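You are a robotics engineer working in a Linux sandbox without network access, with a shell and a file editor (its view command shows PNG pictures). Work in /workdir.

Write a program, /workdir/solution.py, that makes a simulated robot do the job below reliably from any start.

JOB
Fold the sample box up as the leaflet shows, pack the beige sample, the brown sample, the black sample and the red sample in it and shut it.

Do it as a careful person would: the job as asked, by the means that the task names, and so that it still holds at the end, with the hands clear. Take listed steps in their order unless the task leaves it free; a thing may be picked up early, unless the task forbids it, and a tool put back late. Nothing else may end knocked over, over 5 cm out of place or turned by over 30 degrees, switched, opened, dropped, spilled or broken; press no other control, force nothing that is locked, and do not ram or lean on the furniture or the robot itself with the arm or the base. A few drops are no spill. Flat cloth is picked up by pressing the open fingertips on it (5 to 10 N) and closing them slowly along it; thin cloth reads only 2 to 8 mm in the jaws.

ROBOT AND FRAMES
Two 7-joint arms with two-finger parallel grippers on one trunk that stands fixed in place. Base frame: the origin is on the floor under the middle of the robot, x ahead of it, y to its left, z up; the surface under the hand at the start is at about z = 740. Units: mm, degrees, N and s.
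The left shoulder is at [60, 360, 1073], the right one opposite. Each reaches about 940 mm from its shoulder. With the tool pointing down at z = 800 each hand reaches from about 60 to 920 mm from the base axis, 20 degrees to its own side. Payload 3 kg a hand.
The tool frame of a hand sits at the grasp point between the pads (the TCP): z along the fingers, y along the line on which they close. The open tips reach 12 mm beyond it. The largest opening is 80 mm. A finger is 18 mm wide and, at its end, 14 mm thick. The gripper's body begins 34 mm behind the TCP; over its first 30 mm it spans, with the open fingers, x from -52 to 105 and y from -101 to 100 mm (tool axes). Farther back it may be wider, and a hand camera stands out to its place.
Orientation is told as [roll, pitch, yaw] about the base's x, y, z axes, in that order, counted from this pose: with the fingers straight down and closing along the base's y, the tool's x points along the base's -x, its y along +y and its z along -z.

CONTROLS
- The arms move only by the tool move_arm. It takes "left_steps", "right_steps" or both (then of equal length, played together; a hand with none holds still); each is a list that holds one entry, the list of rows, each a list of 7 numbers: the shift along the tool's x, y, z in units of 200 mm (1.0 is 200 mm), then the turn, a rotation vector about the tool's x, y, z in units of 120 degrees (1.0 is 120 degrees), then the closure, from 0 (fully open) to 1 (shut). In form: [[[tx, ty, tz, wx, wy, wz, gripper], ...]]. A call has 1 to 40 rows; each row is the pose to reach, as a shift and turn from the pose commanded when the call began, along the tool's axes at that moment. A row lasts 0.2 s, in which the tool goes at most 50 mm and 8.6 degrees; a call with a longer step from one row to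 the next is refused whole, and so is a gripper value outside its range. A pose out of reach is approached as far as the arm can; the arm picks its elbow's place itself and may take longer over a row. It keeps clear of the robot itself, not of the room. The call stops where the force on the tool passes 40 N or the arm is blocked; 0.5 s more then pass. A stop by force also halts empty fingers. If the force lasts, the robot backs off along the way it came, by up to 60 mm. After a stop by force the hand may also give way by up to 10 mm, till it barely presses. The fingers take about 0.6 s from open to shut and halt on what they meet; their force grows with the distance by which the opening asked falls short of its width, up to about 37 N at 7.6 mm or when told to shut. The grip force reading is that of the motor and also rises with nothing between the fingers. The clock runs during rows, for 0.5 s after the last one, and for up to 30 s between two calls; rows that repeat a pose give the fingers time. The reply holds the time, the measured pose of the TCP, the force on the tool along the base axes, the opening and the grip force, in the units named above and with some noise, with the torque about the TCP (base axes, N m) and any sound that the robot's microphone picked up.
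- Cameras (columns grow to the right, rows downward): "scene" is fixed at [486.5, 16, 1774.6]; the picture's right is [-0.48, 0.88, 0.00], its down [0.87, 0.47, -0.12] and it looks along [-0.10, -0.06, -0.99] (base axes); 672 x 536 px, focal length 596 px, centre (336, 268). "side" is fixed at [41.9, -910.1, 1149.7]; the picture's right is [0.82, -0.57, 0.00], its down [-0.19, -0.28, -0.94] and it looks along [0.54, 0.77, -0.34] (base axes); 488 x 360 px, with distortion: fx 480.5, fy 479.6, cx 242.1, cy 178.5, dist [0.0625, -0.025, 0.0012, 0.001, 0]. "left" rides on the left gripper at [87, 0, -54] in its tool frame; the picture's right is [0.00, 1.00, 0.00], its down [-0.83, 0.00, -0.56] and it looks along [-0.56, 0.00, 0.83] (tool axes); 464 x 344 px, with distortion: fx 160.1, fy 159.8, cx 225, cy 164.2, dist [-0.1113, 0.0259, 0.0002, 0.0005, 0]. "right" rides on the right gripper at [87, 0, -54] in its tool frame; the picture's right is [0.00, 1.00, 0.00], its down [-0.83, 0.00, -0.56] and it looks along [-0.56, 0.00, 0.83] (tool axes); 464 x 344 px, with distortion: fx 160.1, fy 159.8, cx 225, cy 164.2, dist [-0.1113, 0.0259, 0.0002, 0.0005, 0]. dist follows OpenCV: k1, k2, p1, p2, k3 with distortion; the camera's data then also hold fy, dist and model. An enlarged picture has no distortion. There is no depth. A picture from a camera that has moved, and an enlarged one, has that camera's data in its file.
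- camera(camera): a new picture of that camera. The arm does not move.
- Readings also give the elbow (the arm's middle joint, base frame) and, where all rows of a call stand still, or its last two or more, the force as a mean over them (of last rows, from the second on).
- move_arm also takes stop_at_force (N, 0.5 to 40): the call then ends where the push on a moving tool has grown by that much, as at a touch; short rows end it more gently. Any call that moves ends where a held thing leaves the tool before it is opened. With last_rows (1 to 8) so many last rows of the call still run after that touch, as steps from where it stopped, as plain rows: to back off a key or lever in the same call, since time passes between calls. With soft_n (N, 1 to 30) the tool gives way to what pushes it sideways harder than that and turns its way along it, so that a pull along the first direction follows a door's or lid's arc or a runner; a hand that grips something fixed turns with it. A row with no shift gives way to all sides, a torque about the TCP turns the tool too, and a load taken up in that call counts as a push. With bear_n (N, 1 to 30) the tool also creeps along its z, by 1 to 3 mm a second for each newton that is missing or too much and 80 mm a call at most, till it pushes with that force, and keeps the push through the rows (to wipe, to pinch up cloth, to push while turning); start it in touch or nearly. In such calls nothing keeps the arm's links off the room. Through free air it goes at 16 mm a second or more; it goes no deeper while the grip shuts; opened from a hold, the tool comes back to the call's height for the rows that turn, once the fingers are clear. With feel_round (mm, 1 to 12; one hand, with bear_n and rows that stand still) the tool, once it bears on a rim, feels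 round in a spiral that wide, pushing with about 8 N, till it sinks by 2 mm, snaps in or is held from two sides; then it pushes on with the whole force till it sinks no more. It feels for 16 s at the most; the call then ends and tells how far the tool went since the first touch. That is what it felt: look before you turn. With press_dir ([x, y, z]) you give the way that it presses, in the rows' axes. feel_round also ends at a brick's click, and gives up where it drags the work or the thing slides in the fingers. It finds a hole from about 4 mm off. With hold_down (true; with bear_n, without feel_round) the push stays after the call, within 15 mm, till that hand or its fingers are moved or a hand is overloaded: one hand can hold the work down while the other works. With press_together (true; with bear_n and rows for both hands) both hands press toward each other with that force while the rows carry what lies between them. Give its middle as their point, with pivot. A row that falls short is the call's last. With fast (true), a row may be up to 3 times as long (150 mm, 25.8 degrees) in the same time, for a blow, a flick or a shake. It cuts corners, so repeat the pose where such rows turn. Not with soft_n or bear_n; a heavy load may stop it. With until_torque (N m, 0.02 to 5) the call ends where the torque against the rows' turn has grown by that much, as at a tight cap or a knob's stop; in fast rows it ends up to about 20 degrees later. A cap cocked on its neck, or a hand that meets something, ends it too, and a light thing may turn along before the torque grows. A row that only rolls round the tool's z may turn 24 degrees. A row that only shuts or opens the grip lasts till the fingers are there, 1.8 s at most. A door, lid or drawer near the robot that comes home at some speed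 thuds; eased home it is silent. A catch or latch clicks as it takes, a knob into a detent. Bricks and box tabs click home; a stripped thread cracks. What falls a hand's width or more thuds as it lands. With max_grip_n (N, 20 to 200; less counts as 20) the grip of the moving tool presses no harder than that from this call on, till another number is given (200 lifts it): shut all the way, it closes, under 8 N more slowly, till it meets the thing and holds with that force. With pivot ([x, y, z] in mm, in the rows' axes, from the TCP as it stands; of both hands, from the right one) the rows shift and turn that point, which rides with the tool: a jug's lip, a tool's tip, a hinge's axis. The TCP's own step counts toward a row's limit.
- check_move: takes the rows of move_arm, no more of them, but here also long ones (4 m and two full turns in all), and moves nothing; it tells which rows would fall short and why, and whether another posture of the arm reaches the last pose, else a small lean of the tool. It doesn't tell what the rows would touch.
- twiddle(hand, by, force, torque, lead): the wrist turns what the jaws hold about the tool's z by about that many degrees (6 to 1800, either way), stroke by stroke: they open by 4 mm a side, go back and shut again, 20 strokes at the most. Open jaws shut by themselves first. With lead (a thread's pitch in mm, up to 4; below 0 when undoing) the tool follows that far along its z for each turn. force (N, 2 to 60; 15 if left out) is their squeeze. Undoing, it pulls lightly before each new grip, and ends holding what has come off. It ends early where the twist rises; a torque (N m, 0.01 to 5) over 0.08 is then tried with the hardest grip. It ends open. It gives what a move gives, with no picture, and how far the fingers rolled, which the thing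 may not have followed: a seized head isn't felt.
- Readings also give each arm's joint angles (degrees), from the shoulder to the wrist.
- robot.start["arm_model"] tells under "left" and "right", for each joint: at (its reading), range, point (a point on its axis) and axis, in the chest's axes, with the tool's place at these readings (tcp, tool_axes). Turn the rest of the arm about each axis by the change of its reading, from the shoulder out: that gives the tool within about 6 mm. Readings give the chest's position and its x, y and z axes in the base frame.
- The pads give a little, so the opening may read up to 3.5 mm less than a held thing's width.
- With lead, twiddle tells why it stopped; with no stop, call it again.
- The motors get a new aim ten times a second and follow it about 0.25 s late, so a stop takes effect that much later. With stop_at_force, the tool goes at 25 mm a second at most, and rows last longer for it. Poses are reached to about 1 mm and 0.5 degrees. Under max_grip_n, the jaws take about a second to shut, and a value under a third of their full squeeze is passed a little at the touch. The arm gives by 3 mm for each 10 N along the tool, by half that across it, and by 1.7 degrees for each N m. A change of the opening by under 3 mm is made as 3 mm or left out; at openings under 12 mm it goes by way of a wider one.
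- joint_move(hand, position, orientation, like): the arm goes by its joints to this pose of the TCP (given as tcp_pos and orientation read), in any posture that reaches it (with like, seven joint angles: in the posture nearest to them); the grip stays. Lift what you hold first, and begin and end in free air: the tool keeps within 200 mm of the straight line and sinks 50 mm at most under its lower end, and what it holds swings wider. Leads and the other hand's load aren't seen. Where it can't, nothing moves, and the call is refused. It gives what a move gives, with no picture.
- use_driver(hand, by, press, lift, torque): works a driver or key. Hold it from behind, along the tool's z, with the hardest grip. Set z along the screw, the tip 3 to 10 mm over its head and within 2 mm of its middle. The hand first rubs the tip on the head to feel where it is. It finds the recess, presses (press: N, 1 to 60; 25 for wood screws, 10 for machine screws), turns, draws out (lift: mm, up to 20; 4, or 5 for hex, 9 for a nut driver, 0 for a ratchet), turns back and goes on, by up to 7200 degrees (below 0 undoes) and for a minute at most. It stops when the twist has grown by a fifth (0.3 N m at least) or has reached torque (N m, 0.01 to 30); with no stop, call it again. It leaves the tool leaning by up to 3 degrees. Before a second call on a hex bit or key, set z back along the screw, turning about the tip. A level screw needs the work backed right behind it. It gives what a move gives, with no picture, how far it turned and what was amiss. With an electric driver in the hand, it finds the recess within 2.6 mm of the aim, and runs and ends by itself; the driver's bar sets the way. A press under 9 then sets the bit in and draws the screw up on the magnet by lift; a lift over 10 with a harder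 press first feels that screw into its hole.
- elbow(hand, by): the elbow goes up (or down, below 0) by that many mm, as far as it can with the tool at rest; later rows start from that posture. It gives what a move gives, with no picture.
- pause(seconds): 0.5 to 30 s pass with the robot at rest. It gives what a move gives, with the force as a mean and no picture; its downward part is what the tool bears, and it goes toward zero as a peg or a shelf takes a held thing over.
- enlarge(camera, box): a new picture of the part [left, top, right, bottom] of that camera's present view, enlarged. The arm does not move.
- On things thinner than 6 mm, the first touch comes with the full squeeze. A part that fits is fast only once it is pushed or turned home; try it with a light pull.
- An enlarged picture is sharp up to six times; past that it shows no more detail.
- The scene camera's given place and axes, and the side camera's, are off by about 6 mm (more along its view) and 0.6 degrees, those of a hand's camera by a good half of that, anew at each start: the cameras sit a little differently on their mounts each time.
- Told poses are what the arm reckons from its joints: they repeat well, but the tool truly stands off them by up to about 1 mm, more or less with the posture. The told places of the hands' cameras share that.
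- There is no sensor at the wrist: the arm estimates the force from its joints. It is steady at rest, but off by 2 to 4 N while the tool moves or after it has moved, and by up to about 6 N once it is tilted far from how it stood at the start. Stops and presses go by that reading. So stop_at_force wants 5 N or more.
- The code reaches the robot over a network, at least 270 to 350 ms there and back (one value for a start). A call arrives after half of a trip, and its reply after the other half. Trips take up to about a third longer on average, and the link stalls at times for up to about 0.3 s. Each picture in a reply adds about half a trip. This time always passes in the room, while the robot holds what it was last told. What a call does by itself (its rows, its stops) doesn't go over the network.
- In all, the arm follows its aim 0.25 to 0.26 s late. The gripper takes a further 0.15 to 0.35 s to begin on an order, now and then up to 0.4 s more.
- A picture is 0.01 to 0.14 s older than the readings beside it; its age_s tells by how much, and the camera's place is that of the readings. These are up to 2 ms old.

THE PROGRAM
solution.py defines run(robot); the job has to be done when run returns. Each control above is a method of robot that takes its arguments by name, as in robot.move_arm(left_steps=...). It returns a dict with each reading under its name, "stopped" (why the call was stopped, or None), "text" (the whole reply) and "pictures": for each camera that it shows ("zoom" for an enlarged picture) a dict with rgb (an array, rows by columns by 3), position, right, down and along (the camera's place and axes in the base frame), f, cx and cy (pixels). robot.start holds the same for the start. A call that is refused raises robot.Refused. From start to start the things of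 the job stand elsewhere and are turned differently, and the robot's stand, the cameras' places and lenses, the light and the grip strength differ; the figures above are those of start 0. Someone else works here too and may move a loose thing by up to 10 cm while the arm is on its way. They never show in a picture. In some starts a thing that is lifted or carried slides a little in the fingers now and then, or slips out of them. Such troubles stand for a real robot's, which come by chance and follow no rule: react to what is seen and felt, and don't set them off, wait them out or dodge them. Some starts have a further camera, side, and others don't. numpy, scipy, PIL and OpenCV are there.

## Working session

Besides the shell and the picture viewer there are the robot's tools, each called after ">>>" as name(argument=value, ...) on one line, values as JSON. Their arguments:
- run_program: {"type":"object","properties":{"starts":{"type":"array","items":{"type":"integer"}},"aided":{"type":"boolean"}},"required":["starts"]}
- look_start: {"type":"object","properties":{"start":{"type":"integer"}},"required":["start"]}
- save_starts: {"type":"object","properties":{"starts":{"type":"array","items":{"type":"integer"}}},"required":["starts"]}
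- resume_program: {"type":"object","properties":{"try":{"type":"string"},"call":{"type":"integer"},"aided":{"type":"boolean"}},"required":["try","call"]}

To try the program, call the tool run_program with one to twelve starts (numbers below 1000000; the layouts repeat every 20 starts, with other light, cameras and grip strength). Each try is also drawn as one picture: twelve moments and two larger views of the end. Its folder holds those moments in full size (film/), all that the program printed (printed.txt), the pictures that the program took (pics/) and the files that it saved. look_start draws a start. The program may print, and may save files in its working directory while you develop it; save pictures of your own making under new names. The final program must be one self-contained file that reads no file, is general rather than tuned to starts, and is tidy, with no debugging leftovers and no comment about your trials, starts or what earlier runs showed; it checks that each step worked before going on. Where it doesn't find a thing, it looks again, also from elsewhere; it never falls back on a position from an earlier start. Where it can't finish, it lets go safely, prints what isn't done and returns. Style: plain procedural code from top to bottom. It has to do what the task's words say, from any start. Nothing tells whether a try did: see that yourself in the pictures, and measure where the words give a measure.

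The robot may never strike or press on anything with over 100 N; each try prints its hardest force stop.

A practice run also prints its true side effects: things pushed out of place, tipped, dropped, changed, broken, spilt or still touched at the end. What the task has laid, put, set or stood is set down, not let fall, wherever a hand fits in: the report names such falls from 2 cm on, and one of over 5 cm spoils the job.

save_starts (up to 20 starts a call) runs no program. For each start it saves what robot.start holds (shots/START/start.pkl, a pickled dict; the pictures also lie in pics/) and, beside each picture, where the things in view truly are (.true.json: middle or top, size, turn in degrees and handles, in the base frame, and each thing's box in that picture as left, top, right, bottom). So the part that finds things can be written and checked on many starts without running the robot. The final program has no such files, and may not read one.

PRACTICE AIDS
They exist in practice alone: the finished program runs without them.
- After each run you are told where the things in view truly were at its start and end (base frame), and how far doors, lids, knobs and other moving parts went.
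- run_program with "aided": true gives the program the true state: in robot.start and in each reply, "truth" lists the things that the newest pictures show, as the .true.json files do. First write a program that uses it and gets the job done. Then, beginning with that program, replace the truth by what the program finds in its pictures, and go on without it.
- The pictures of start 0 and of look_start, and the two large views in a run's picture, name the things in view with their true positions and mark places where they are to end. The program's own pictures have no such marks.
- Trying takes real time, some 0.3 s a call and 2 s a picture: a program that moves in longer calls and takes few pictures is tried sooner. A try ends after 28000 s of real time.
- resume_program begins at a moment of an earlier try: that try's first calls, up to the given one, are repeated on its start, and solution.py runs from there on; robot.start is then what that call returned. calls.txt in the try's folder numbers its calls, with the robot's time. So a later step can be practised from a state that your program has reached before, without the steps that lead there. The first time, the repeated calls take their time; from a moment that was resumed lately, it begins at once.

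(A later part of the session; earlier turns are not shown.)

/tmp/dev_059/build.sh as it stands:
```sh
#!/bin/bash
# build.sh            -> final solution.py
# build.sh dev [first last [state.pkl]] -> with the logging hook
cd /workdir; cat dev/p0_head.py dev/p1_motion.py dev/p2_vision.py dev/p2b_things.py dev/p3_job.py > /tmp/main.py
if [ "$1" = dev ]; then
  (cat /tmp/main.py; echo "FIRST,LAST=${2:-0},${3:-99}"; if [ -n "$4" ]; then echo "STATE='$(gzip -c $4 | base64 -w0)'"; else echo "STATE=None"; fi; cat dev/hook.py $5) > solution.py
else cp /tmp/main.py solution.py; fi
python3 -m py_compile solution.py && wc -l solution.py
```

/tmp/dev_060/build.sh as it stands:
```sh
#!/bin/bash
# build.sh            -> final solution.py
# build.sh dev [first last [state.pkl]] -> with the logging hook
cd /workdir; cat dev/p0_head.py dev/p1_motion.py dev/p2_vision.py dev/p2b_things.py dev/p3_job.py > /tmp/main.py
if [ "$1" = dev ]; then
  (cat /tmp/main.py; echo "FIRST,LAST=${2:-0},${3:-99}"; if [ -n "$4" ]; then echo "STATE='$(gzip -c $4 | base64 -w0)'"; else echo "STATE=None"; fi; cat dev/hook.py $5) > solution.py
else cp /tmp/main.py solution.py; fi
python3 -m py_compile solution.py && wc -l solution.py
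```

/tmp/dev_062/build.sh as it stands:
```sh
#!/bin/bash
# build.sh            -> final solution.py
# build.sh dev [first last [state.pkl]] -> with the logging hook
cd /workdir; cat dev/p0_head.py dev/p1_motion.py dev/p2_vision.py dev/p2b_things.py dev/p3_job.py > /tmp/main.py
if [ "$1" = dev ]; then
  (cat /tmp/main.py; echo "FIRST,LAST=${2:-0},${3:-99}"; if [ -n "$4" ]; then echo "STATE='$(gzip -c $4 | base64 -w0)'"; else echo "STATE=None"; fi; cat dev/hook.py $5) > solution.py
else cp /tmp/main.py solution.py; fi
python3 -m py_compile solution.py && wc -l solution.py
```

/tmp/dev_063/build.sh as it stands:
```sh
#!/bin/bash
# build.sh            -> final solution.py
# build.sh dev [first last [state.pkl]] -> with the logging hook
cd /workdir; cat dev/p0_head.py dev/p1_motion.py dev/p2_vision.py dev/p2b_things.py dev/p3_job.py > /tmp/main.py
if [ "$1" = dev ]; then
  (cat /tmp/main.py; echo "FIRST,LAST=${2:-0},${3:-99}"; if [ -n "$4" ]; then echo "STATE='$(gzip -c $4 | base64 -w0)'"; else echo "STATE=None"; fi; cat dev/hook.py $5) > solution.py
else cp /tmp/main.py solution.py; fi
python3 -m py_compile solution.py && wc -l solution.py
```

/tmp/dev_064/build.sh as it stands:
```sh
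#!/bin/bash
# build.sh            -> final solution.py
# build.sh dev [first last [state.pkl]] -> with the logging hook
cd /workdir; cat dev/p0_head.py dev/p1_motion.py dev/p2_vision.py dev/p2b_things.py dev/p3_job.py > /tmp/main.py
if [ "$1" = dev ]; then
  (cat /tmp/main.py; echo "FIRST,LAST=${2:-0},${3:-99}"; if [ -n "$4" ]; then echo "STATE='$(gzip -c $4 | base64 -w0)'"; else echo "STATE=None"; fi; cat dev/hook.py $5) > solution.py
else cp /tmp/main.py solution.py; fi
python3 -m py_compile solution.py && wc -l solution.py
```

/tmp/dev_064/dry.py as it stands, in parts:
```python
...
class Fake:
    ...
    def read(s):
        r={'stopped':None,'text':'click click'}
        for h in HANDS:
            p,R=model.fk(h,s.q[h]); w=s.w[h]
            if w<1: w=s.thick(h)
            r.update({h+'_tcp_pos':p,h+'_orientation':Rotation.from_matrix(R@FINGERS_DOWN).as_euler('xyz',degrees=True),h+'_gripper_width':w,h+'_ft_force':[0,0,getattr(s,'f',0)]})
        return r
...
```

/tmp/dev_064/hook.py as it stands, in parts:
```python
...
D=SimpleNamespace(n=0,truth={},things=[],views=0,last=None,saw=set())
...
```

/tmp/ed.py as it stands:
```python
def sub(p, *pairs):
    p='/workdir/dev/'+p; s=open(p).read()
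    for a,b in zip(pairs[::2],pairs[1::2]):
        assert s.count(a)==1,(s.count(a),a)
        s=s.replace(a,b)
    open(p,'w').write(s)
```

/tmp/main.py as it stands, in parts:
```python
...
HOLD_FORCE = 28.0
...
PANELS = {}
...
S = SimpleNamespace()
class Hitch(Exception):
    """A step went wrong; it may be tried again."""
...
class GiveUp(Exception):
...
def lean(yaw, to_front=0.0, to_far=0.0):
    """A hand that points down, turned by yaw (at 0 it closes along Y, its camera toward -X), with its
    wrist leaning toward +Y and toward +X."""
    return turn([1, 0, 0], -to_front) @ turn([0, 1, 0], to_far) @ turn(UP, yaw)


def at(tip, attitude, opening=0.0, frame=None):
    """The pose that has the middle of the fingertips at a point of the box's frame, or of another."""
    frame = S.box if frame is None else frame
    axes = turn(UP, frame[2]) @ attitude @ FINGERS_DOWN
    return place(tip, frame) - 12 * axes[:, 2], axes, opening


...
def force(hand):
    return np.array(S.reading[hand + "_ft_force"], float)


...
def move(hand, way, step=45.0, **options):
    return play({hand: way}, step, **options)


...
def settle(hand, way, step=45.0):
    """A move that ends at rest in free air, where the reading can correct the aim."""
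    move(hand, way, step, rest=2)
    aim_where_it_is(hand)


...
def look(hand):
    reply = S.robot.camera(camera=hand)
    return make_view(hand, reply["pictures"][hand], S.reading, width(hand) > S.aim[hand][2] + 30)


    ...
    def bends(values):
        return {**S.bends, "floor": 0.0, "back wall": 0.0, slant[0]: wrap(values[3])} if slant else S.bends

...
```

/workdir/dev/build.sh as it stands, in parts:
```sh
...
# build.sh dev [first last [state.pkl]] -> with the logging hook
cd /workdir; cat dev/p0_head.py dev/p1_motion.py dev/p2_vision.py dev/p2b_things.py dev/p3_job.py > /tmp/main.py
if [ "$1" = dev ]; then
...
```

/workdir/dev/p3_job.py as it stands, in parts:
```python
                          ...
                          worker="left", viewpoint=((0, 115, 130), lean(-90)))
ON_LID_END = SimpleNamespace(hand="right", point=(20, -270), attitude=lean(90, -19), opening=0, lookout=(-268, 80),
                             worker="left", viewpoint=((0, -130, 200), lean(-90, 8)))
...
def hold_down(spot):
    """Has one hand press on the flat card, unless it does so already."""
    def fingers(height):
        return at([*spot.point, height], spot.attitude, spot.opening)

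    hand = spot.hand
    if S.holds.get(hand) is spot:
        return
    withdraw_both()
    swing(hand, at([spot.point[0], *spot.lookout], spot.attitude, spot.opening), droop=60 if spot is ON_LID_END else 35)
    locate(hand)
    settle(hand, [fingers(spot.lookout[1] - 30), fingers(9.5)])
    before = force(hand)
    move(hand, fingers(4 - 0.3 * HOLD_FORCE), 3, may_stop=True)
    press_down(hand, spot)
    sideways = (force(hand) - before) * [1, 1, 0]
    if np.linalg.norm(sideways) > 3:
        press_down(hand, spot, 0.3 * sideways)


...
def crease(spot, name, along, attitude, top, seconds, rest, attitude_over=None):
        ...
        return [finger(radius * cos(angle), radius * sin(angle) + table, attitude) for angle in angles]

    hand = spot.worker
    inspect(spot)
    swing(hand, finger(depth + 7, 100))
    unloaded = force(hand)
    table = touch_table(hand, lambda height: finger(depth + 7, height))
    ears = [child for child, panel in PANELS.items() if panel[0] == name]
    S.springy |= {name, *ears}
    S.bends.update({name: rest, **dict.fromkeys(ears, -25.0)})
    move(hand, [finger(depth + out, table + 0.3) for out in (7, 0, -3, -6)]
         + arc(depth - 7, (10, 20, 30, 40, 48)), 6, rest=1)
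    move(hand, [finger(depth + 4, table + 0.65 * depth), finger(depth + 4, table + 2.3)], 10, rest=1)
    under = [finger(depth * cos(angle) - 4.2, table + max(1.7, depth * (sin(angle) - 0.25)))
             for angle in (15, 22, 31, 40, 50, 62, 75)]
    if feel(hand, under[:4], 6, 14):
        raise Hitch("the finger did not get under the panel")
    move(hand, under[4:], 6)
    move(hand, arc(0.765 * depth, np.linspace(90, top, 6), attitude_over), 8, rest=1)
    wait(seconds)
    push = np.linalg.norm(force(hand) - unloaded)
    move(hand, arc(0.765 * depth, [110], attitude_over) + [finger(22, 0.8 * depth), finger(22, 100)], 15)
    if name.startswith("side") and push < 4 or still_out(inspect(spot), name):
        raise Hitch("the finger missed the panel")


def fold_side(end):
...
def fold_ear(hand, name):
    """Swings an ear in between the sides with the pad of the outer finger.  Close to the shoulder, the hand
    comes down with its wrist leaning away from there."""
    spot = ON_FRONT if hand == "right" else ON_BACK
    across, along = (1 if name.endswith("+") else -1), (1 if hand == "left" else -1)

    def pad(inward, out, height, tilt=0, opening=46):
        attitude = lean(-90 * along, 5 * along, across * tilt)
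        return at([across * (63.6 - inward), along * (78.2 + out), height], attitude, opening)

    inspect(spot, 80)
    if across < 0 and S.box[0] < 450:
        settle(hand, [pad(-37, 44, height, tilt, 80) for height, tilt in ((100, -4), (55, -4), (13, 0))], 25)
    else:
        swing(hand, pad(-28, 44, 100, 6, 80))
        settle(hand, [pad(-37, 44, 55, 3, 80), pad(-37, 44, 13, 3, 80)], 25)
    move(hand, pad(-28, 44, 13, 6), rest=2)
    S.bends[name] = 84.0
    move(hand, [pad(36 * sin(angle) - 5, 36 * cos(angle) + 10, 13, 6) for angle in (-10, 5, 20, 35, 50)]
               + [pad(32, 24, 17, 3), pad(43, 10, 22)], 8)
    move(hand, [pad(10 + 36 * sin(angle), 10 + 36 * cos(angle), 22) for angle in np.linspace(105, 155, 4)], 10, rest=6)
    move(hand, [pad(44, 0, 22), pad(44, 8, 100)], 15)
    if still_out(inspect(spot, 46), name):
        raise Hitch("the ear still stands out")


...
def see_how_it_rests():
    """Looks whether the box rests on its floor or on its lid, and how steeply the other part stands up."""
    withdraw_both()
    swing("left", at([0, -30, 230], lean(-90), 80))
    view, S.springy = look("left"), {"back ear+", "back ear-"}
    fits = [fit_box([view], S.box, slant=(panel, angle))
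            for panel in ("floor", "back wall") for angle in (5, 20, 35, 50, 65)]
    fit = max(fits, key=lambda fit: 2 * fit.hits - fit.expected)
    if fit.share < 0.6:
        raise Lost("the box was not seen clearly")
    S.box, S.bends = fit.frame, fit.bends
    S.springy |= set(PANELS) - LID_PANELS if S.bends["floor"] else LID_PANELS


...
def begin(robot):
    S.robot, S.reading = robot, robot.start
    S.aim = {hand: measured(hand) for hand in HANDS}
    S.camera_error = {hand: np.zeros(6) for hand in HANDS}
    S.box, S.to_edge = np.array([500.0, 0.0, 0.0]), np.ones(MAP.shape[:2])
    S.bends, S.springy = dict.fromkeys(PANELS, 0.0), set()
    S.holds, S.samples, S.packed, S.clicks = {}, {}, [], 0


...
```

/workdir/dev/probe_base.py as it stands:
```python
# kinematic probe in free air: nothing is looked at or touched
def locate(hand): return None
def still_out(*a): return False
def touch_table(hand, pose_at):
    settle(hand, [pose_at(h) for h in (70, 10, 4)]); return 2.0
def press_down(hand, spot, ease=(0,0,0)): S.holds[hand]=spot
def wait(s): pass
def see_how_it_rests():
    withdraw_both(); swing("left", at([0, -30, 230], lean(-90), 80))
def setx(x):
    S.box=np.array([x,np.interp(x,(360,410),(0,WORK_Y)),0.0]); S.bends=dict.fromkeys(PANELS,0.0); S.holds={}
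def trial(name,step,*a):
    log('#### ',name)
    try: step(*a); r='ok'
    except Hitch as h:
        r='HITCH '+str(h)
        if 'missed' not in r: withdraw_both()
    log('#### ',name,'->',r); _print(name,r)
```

>>> run_program(starts=[19])

```text
start 19: the program ran to its end; ended at 533 s after 187 calls; force stops 0; side effects: none; picture: runs/073_start19/film.png
truly, at the start (base frame, mm): sample box middle [660.0, -255.0, 741.0], turned 173.0 degrees; sample middle [799.0, 26.0, 749.0], turned 10.0 degrees; sample box inside top [660.0, -256.0, 743.0], turned 173.0 degrees; sample middle [615.0, 87.0, 749.0], turned -107.0 degrees; sample middle [643.0, 247.0, 749.0], turned -47.0 degrees; sample middle [765.0, 253.0, 749.0], turned -84.0 degrees; sample box back wall middle [648.0, -359.0, 741.0], turned to -0.0 degrees (shut 90.0, open 0.0); sample box right back ear middle [539.0, -346.0, 741.0], turned to 0.0 degrees (shut 90.0, open 0.0); sample box right side middle [551.0, -242.0, 741.0], turned to 0.0 degrees (shut 90.0, open 0.0); sample box lid middle [636.0, -459.0, 741.0], turned to 0.0 degrees (shut 90.0, open 0.0); sample box right lid wing middle [537.0, -450.0, 741.0], turned to 0.0 degrees (shut 90.0, open 0.0); sample box left back ear middle [757.0, -371.0, 741.0], turned to 0.0 degrees (shut 90.0, open 0.0); sample box front wall middle [672.0, -150.0, 741.0], turned to -0.0 degrees (shut 90.0, open 0.0); sample box left side middle [770.0, -267.0, 741.0], turned to 0.0 degrees (shut 90.0, open 0.0); sample box right front ear middle [563.0, -135.0, 741.0], turned to -0.0 degrees (shut 90.0, open 0.0); sample box wall top middle [675.0, -123.0, 741.0], turned to -0.0 degrees (shut 90.0, open 0.0)
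truly, at the end (base frame, mm): sample box middle [660.0, -255.0, 741.0], turned 173.0 degrees; sample middle [799.0, 26.0, 749.0], turned 10.0 degrees; sample box inside top [660.0, -256.0, 743.0], turned 173.0 degrees; sample middle [615.0, 87.0, 749.0], turned -107.0 degrees; sample middle [643.0, 247.0, 749.0], turned -47.0 degrees; sample middle [765.0, 253.0, 749.0], turned -84.0 degrees; sample box right front ear middle [563.0, -135.0, 741.0], turned to -0.0 degrees (shut 90.0, open 0.0); sample box right side middle [551.0, -242.0, 741.0], turned to 0.0 degrees (shut 90.0, open 0.0); sample box right back ear middle [539.0, -346.0, 741.0], turned to 0.0 degrees (shut 90.0, open 0.0); sample box front wall middle [672.0, -150.0, 741.0], turned to -0.0 degrees (shut 90.0, open 0.0); sample box wall top middle [675.0, -123.0, 741.0], turned to -0.0 degrees (shut 90.0, open 0.0); sample box inner wall middle [678.0, -97.0, 741.0], turned to 0.0 degrees (shut 90.0, open 0.0); sample box back wall middle [648.0, -359.0, 741.0], turned to -0.0 degrees (shut 90.0, open 0.0); sample box right lid wing middle [537.0, -450.0, 741.0], turned to 0.0 degrees (shut 90.0, open 0.0); sample box left front ear middle [782.0, -161.0, 741.0], turned to -0.0 degrees (shut 90.0, open 0.0); sample box left side middle [770.0, -267.0, 741.0], turned to 0.0 degrees (shut 90.0, open 0.0)
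truly, parts that move: sample box back wall turns from 90 (shut) to 0 (open) degrees: -0 at the start, -0 to -0 on the way, -0 at the end; sample box right back ear turns from 90 (shut) to 0 (open) degrees: 0 at the start, 0 to 0 on the way, 0 at the end; sample box right side turns from 90 (shut) to 0 (open) degrees: 0 at the start, 0 to 0 on the way, 0 at the end; sample box lid turns from 90 (shut) to 0 (open) degrees: 0 at the start, 0 to 0 on the way, 0 at the end; sample box right lid wing turns from 90 (shut) to 0 (open) degrees: 0 at the start, 0 to 0 on the way, 0 at the end; sample box left back ear turns from 90 (shut) to 0 (open) degrees: 0 at the start, 0 to 0 on the way, 0 at the end; sample box front wall turns from 90 (shut) to 0 (open) degrees: -0 at the start, -0 to -0 on the way, -0 at the end; sample box left side turns from 90 (shut) to 0 (open) degrees: 0 at the start, 0 to 0 on the way, 0 at the end
back ear- x=352 (0, 100, -4) ok
back ear- x=352 (0, 80, -10) HITCH the right hand does not reach
back ear- x=352 (0, 80, -10) ok
back ear- x=352 (0, 80, -14) ok
back ear- x=352 (100, 80, -10) ok
back ear- x=352 (200, 80, -10) ok
front ear- x=352 (0, 100, -4) ok
front ear- x=352 (0, 80, -10) HITCH the left hand does not reach
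front ear- x=352 (0, 80, -10) ok
front ear- x=352 (0, 80, -14) ok
front ear- x=352 (100, 80, -10) ok
front ear- x=352 (200, 80, -10) ok
back ear- x=365 (0, 100, -4) ok
back ear- x=365 (0, 80, -10) ok
back ear- x=365 (0, 80, -10) ok
back ear- x=365 (0, 80, -14) ok
back ear- x=365 (100, 80, -10) ok
back ear- x=365 (200, 80, -10) ok
front ear- x=365 (0, 100, -4) ok
front ear- x=365 (0, 80, -10) ok
front ear- x=365 (0, 80, -10) ok
front ear- x=365 (0, 80, -14) ok
front ear- x=365 (100, 80, -10) ok
front ear- x=365 (200, 80, -10) ok
```

```bash
cd /workdir; grep -E "#### .*->|REFUSED|reach|^Q|inspect.*joint" $(ls -d runs/* | tail -1)/log.txt | sed 's/out of reach, approached as far as the arm can//; s/.* q\[/view q[/' | cut -c1-200
```

```text
view q[-82 70 99 161 -75 74 -11] lF[0 -2 1] | 
Q [44. 16. -3. 170. -28. -10. -22.] [181.9, -248.2, 1353.9]
Q [65. 18. -17. 171. -14. -17. -27.] [156.0, -214.9, 1349.8]
view q[-82 70 99 161 -75 74 -12] lF[1 -3 1] | 
#### back ear- x=352 (0, 100, -4) -> ok
[13] fold_ear:1612 37.5 R[-17. -187.4 138.1] F[2 -1 1] w57.0 lF[1 -3 2] | right hand : row 2 (row 2: the arm would meet the robot's body; short by 24.0 mm and 2.0 degrees)
#### back ear- x=352 (0, 80, -10) -> HITCH the right hand does not reach
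view q[-82 70 99 161 -75 74 -12] lF[2 -2 -1] | 
Q [-66. -24. 136. 160. 98. 18. -114.] [40.0, -171.2, 1339.1]
Q [-65. -26. 138. 158. 108. 14. -120.] [28.0, -159.9, 1329.3]
view q[-82 70 99 161 -75 74 -11] lF[0 -2 0] | 
#### back ear- x=352 (0, 80, -10) -> ok
Q [17. 20. 14. 158. -95. 0. 35.] [229.1, -289.0, 1343.0]
Q [12. 20. 20. 156. -112. 6. 53.] [229.2, -293.0, 1344.0]
view q[-82 70 99 161 -75 74 -11] lF[2 -1 1] | 
#### back ear- x=352 (0, 80, -14) -> ok
Q [-87. 50. 104. 162. -64. 56. -18.] [151.1, -585.9, 1290.9]
Q [-61. -26. 132. 160. 96. 20. -112.] [25.0, -167.1, 1333.9]
Q [-60. -28. 133. 158. 108. 16. -119.] [10.9, -156.9, 1323.9]
view q[-82 70 99 161 -75 74 -11] lF[1 -1 1] | 
#### back ear- x=352 (100, 80, -10) -> ok
Q [-115. 23. 137. 167. -29. 34. -41.] [83.1, -444.8, 1387.0]
Q [-62. -25. 132. 160. 97. 20. -112.] [27.1, -169.1, 1336.0]
Q [-61. -28. 134. 158. 107. 16. -119.] [13.9, -157.0, 1325.0]
view q[-82 70 99 161 -75 74 -11] lF[1 0 1] | 
#### back ear- x=352 (200, 80, -10) -> ok
view q[-61 57 92 153 -72 62 -2] rF[0 1 1] | 
Q [46. 16. -5. 169. -32. -10. -18.] [182.1, 246.0, 1353.9]
Q [67. 18. -20. 171. -19. -17. -24.] [154.0, 211.9, 1349.1]
view q[-62 44 93 154 -63 51 -7] rF[0 1 -1] | 
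#### front ear- x=352 (0, 100, -4) -> ok
[61] fold_ear:1612 175.1 L[-80.7 120.9 89.4] F[1 -1 0] w79.7 rF[0 1 0] | left hand : row 5 (row 5: the arm would meet the robot's body; short by 22.0 mm and 2.0 degrees)
#### front ear- x=352 (0, 80, -10) -> HITCH the left hand does not reach
view q[-62 44 93 154 -64 51 -6] rF[0 0 1] | 
Q [50. 17. -13. 168. -44. -11. -8.] [181.7, 241.1, 1351.9]
Q [73. 20. -30. 170. -32. -17. -13.] [149.0, 205.1, 1346.1]
view q[-62 44 93 154 -64 51 -6] rF[0 -1 0] | 
#### front ear- x=352 (0, 80, -10) -> ok
Q [-57. 74. 67. 163. -108. 63. 16.] [294.0, 580.1, 1131.0]
Q [-56. 72. 68. 164. -114. 64. 21.] [297.0, 574.1, 1140.0]
view q[-62 44 93 154 -64 51 -6] rF[0 0 0] | 
#### front ear- x=352 (0, 80, -14) -> ok
Q [-80. 12. 116. 159. -24. 29. -33.] [139.1, 380.9, 1389.0]
Q [33. 16. 15. 171. 2. -10. -45.] [184.0, 253.0, 1354.9]
Q [49. 17. 5. 171. 13. -17. -48.] [167.1, 223.9, 1349.9]
view q[-62 44 93 154 -64 51 -6] rF[0 0 1] | 
#### front ear- x=352 (100, 80, -10) -> ok
[89] fold_ear:1611 elbow 253.6 L[0.1 115.1 130.4] F[0 -2 2] w45.8 rF[0 0 1] | left hand : row 1
Q [-80. 13. 115. 159. -24. 29. -33.] [140.2, 381.9, 1388.9]
Q [36. 16. 13. 171. 2. -10. -43.] [180.9, 251.0, 1356.1]
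Q [49. 18. 4. 172. 10. -17. -47.] [169.2, 225.0, 1350.0]
view q[-62 44 93 154 -64 51 -6] rF[0 0 0] | 
#### front ear- x=352 (200, 80, -10) -> ok
view q[-86 50 103 161 -63 56 -19] lF[3 0 0] | 
Q [35. 19. -4. 160. -78. -6. 19.] [210.0, -263.0, 1346.1]
Q [18. 20. 13. 154. -112. 3. 53.] [226.9, -284.8, 1343.0]
view q[-86 50 103 161 -63 56 -19] lF[2 0 1] | 
#### back ear- x=365 (0, 100, -4) -> ok
Q [7. 21. 21. 158. -90. 3. 27.] [239.2, -307.8, 1341.0]
Q [4. 21. 26. 156. -108. 8. 47.] [237.8, -311.1, 1342.0]
view q[-86 50 103 161 -63 56 -19] lF[0 -2 0] | 
#### back ear- x=365 (0, 80, -10) -> ok
Q [10. 20. 18. 158. -91. 2. 28.] [235.9, -302.0, 1342.1]
Q [7. 20. 23. 156. -109. 7. 47.] [236.0, -304.9, 1343.0]
view q[-86 50 103 160 -63 56 -19] lF[1 0 0] | 
#### back ear- x=365 (0, 80, -10) -> ok
Q [-39. 42. 60. 160. -98. 31. 23.] [292.8, -455.0, 1281.1]
Q [-38. 41. 61. 160. -107. 32. 31.] [291.0, -448.2, 1286.9]
view q[-86 50 103 160 -63 56 -19] lF[2 -2 0] | 
#### back ear- x=365 (0, 80, -14) -> ok
Q [-112. 22. 133. 165. -29. 34. -43.] [91.0, -441.8, 1387.8]
Q [-70. -24. 137. 159. 95. 18. -115.] [52.0, -170.1, 1339.1]
Q [-68. -26. 138. 157. 106. 14. -122.] [37.0, -158.1, 1328.9]
view q[-86 50 102 160 -63 56 -19] lF[0 -2 2] | 
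#### back ear- x=365 (100, 80, -10) -> ok
[135] fold_ear:1611 elbow 390.6 R[-0. -200. 150.] F[1 0 1] w46.1 lF[1 -1 1] | right hand : row 1
Q [-130. 18. 154. 166. -15. 31. -52.] [72.0, -402.0, 1396.9]
Q [-75. -22. 141. 159. 94. 15. -114.] [62.9, -175.1, 1342.0]
Q [-72. -25. 141. 157. 108. 12. -125.] [49.9, -161.0, 1332.0]
view q[-86 50 103 161 -63 56 -19] lF[1 -2 0] | 
#### back ear- x=365 (200, 80, -10) -> ok
view q[-60 58 91 151 -72 63 -3] rF[0 0 1] | 
Q [30. 19. 0. 159. -84. -4. 25.] [216.9, 270.0, 1344.8]
Q [29. 20. 4. 153. -114. 0. 56.] [219.0, 266.1, 1342.0]
view q[-61 44 91 152 -63 50 -8] rF[0 0 0] | 
#### front ear- x=365 (0, 100, -4) -> ok
Q [-52. 63. 67. 160. -104. 53. 18.] [302.9, 546.1, 1187.0]
Q [-51. 62. 67. 161. -111. 54. 24.] [304.0, 543.0, 1191.0]
view q[-60 58 91 151 -73 63 -3] rF[0 -1 0] | 
#### front ear- x=365 (0, 80, -10) -> ok
Q [-54. 68. 68. 161. -106. 57. 17.] [300.1, 561.7, 1163.9]
Q [-53. 66. 68. 161. -112. 58. 22.] [303.0, 555.0, 1172.2]
view q[-60 62 91 151 -74 66 -2] rF[0 0 1] | 
#### front ear- x=365 (0, 80, -10) -> ok
Q [-52. 65. 67. 160. -104. 54. 17.] [303.0, 551.0, 1178.9]
Q [-51. 63. 68. 161. -111. 55. 23.] [304.0, 543.9, 1188.9]
view q[-60 59 91 151 -73 64 -2] rF[0 1 0] | 
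#### front ear- x=365 (0, 80, -14) -> ok
Q [-61. 36. 92. 153. -57. 45. -11.] [219.8, 480.9, 1330.0]
Q [-54. 68. 68. 161. -105. 57. 17.] [300.2, 562.0, 1163.9]
Q [-53. 66. 68. 161. -112. 58. 22.] [303.1, 555.0, 1171.9]
view q[-60 62 91 151 -75 66 -2] rF[0 0 0] | 
#### front ear- x=365 (100, 80, -10) -> ok
[181] fold_ear:1611 elbow 514.0 L[0.3 114.7 130.2] F[0 -2 0] w45.8 rF[0 0 0] | left hand : row 1
Q [-74. 12. 109. 157. -23. 29. -35.] [145.1, 374.9, 1388.0]
Q [37. 16. 6. 169. -14. -9. -34.] [187.1, 253.0, 1354.0]
Q [56. 18. -7. 170. -4. -15. -37.] [165.1, 222.1, 1350.3]
view q[-61 44 92 152 -63 51 -8] rF[0 0 1] | 
#### front ear- x=365 (200, 80, -10) -> ok
```

```bash
cd /workdir; cat /tmp/ed.py; python3 - <<'E'
exec(open('/tmp/ed.py').read())
sub('p3_job.py','for height, tilt in ((100, -4), (55, -4), (13, 0))], 25)','for height, tilt in ((80, -14), (55, -14), (13, 0))], 25)',
 '''ON_LID_END = SimpleNamespace(hand="right", point=(20, -270), attitude=lean(90, -19), opening=0, lookout=(-268, 80),''',
 '''ON_LID_END = SimpleNamespace(hand="right", point=(14, -270), attitude=lean(90, -19, 7), opening=0, lookout=(-268, 80),''',
 '''    def fingers(height):
        return at([*spot.point, height], spot.attitude, spot.opening)

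    hand = spot.hand
''','''    def fingers(height):
        corner = np.abs(spot.attitude[2, :2]) @ [9, 14]
        return at([*spot.point, height + corner], spot.attitude, spot.opening)

    hand = spot.hand
''',
 '''    settle(hand, [fingers(spot.lookout[1] - 30), fingers(9.5)])
    before = force(hand)
    move(hand, fingers(4 - 0.3 * HOLD_FORCE), 3, may_stop=True)''',
 '''    settle(hand, [fingers(spot.lookout[1] - 30), fingers(7.5)])
    before = force(hand)
    move(hand, fingers(2.2 - 0.3 * HOLD_FORCE), 3, may_stop=True)''',
 '''    S.springy |= {name, *ears}
    S.bends.update({name: rest, **dict.fromkeys(ears, -25.0)})
''','''    S.half_folded = {name}
    S.springy |= {name, *ears}
    S.bends.update({name: rest, **dict.fromkeys(ears, -25.0)})
''',
 '''        raise Hitch("the finger missed the panel")
''','''        raise Hitch("the finger missed the panel")
    S.half_folded = set()
''',
 '''    view, S.springy = look("left"), {"back ear+", "back ear-"}
''','''    view, S.springy = look("left"), {"back ear+", "back ear-"} | S.half_folded
''',
 '''    S.bends, S.springy = dict.fromkeys(PANELS, 0.0), set()
''','''    S.bends, S.springy, S.half_folded = dict.fromkeys(PANELS, 0.0), set(), set()
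''')
E
diff /tmp/dev_064/p3_job.py dev/p3_job.py; grep -h "hold_down:973" runs/069*/log.txt | awk '{print $4,$5,$6,$7,$8,$9}' | sort | awk 'NR%3==0' | cut -c1-60
```

```text
def sub(p, *pairs):
    p='/workdir/dev/'+p; s=open(p).read()
    for a,b in zip(pairs[::2],pairs[1::2]):
        assert s.count(a)==1,(s.count(a),a)
        s=s.replace(a,b)
    open(p,'w').write(s)
263c263
< ON_LID_END = SimpleNamespace(hand="right", point=(20, -270), attitude=lean(90, -19), opening=0, lookout=(-268, 80),
---
> ON_LID_END = SimpleNamespace(hand="right", point=(14, -270), attitude=lean(90, -19, 7), opening=0, lookout=(-268, 80),
272c272,273
<         return at([*spot.point, height], spot.attitude, spot.opening)
---
>         corner = np.abs(spot.attitude[2, :2]) @ [9, 14]
>         return at([*spot.point, height + corner], spot.attitude, spot.opening)
280c281
<     settle(hand, [fingers(spot.lookout[1] - 30), fingers(9.5)])
---
>     settle(hand, [fingers(spot.lookout[1] - 30), fingers(7.5)])
282c283
<     move(hand, fingers(4 - 0.3 * HOLD_FORCE), 3, may_stop=True)
---
>     move(hand, fingers(2.2 - 0.3 * HOLD_FORCE), 3, may_stop=True)
336a338
>     S.half_folded = {name}
352a355
>     S.half_folded = set()
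360c363,364
<     """Swings an ear in between the sides with the pad of the outer finger."""
---
>     """Swings an ear in between the sides with the pad of the outer finger.  Close to the shoulder, the hand
>     comes down with its wrist leaning away from there."""
369,371c373,374
<     swing(hand, pad(-28, 44, 100, 6, 80), droop=70 if across < 0 and S.box[0] < 450 else 35)
<     if hand == "right" and across < 0 and S.box[0] < 400:
<         settle(hand, pad(-28, 44, 13, 6, 80), 25)
---
>     if across < 0 and S.box[0] < 450:
>         settle(hand, [pad(-37, 44, height, tilt, 80) for height, tilt in ((80, -14), (55, -14), (13, 0))], 25)
372a376
>         swing(hand, pad(-28, 44, 100, 6, 80))
501c505
<     view, S.springy = look("left"), {"back ear+", "back ear-"}
---
>     view, S.springy = look("left"), {"back ear+", "back ear-"} | S.half_folded
768c772
<     S.bends, S.springy = dict.fromkeys(PANELS, 0.0), set()
---
>     S.bends, S.springy, S.half_folded = dict.fromkeys(PANELS, 0.0), set(), set()
L[-0.2 94.5 6. ] F[-8 5
L[-0.6 -171.2 4.3] F[-3 5 23]
L[0. -171. 4.9] F[-3 6 21]
L[0.2 -170.9 7.7] F[-3 9 27]
L[0.5 94.6 4.5] F[-5 9 27]
R[-0.2 -100.3 4.7] F[-2 -4 29]
R[0.1 -100. 4.3] F[0 -7 26]
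R[0.5 -100. 4.2] F[2 -8 27]
R[19.5 -269.8 5.4] F[-8 2 35]
R[19.8 -269.7 5.5] F[-5 0 34]
R[20. -269. 5.4] F[-8 2 32]
R[20.2 -269.6 5.4] F[-3 1 38]
R[20.3 -270.7 5.6] F[-1 -6 30]
R[20.9 -269.9 5.8] F[-1 4 34]
```

```bash
cd /workdir; cat > /tmp/inj.py <<'E'
_move=move; D.inj=set()
def move(hand,way,step=45.0,**k):
    f=sys._getframe(1)
    if f.f_code.co_name=='crease' and f.f_locals['name'] in('wing-','wing+','flap') and f.f_locals['name'] not in D.inj:
        D.inj.add(f.f_locals['name']); raise Hitch('injected')
    return _move(hand,way,step,**k)
E
dev/build.sh dev 0 99 "" /tmp/inj.py
```

```text
1592 solution.py
```

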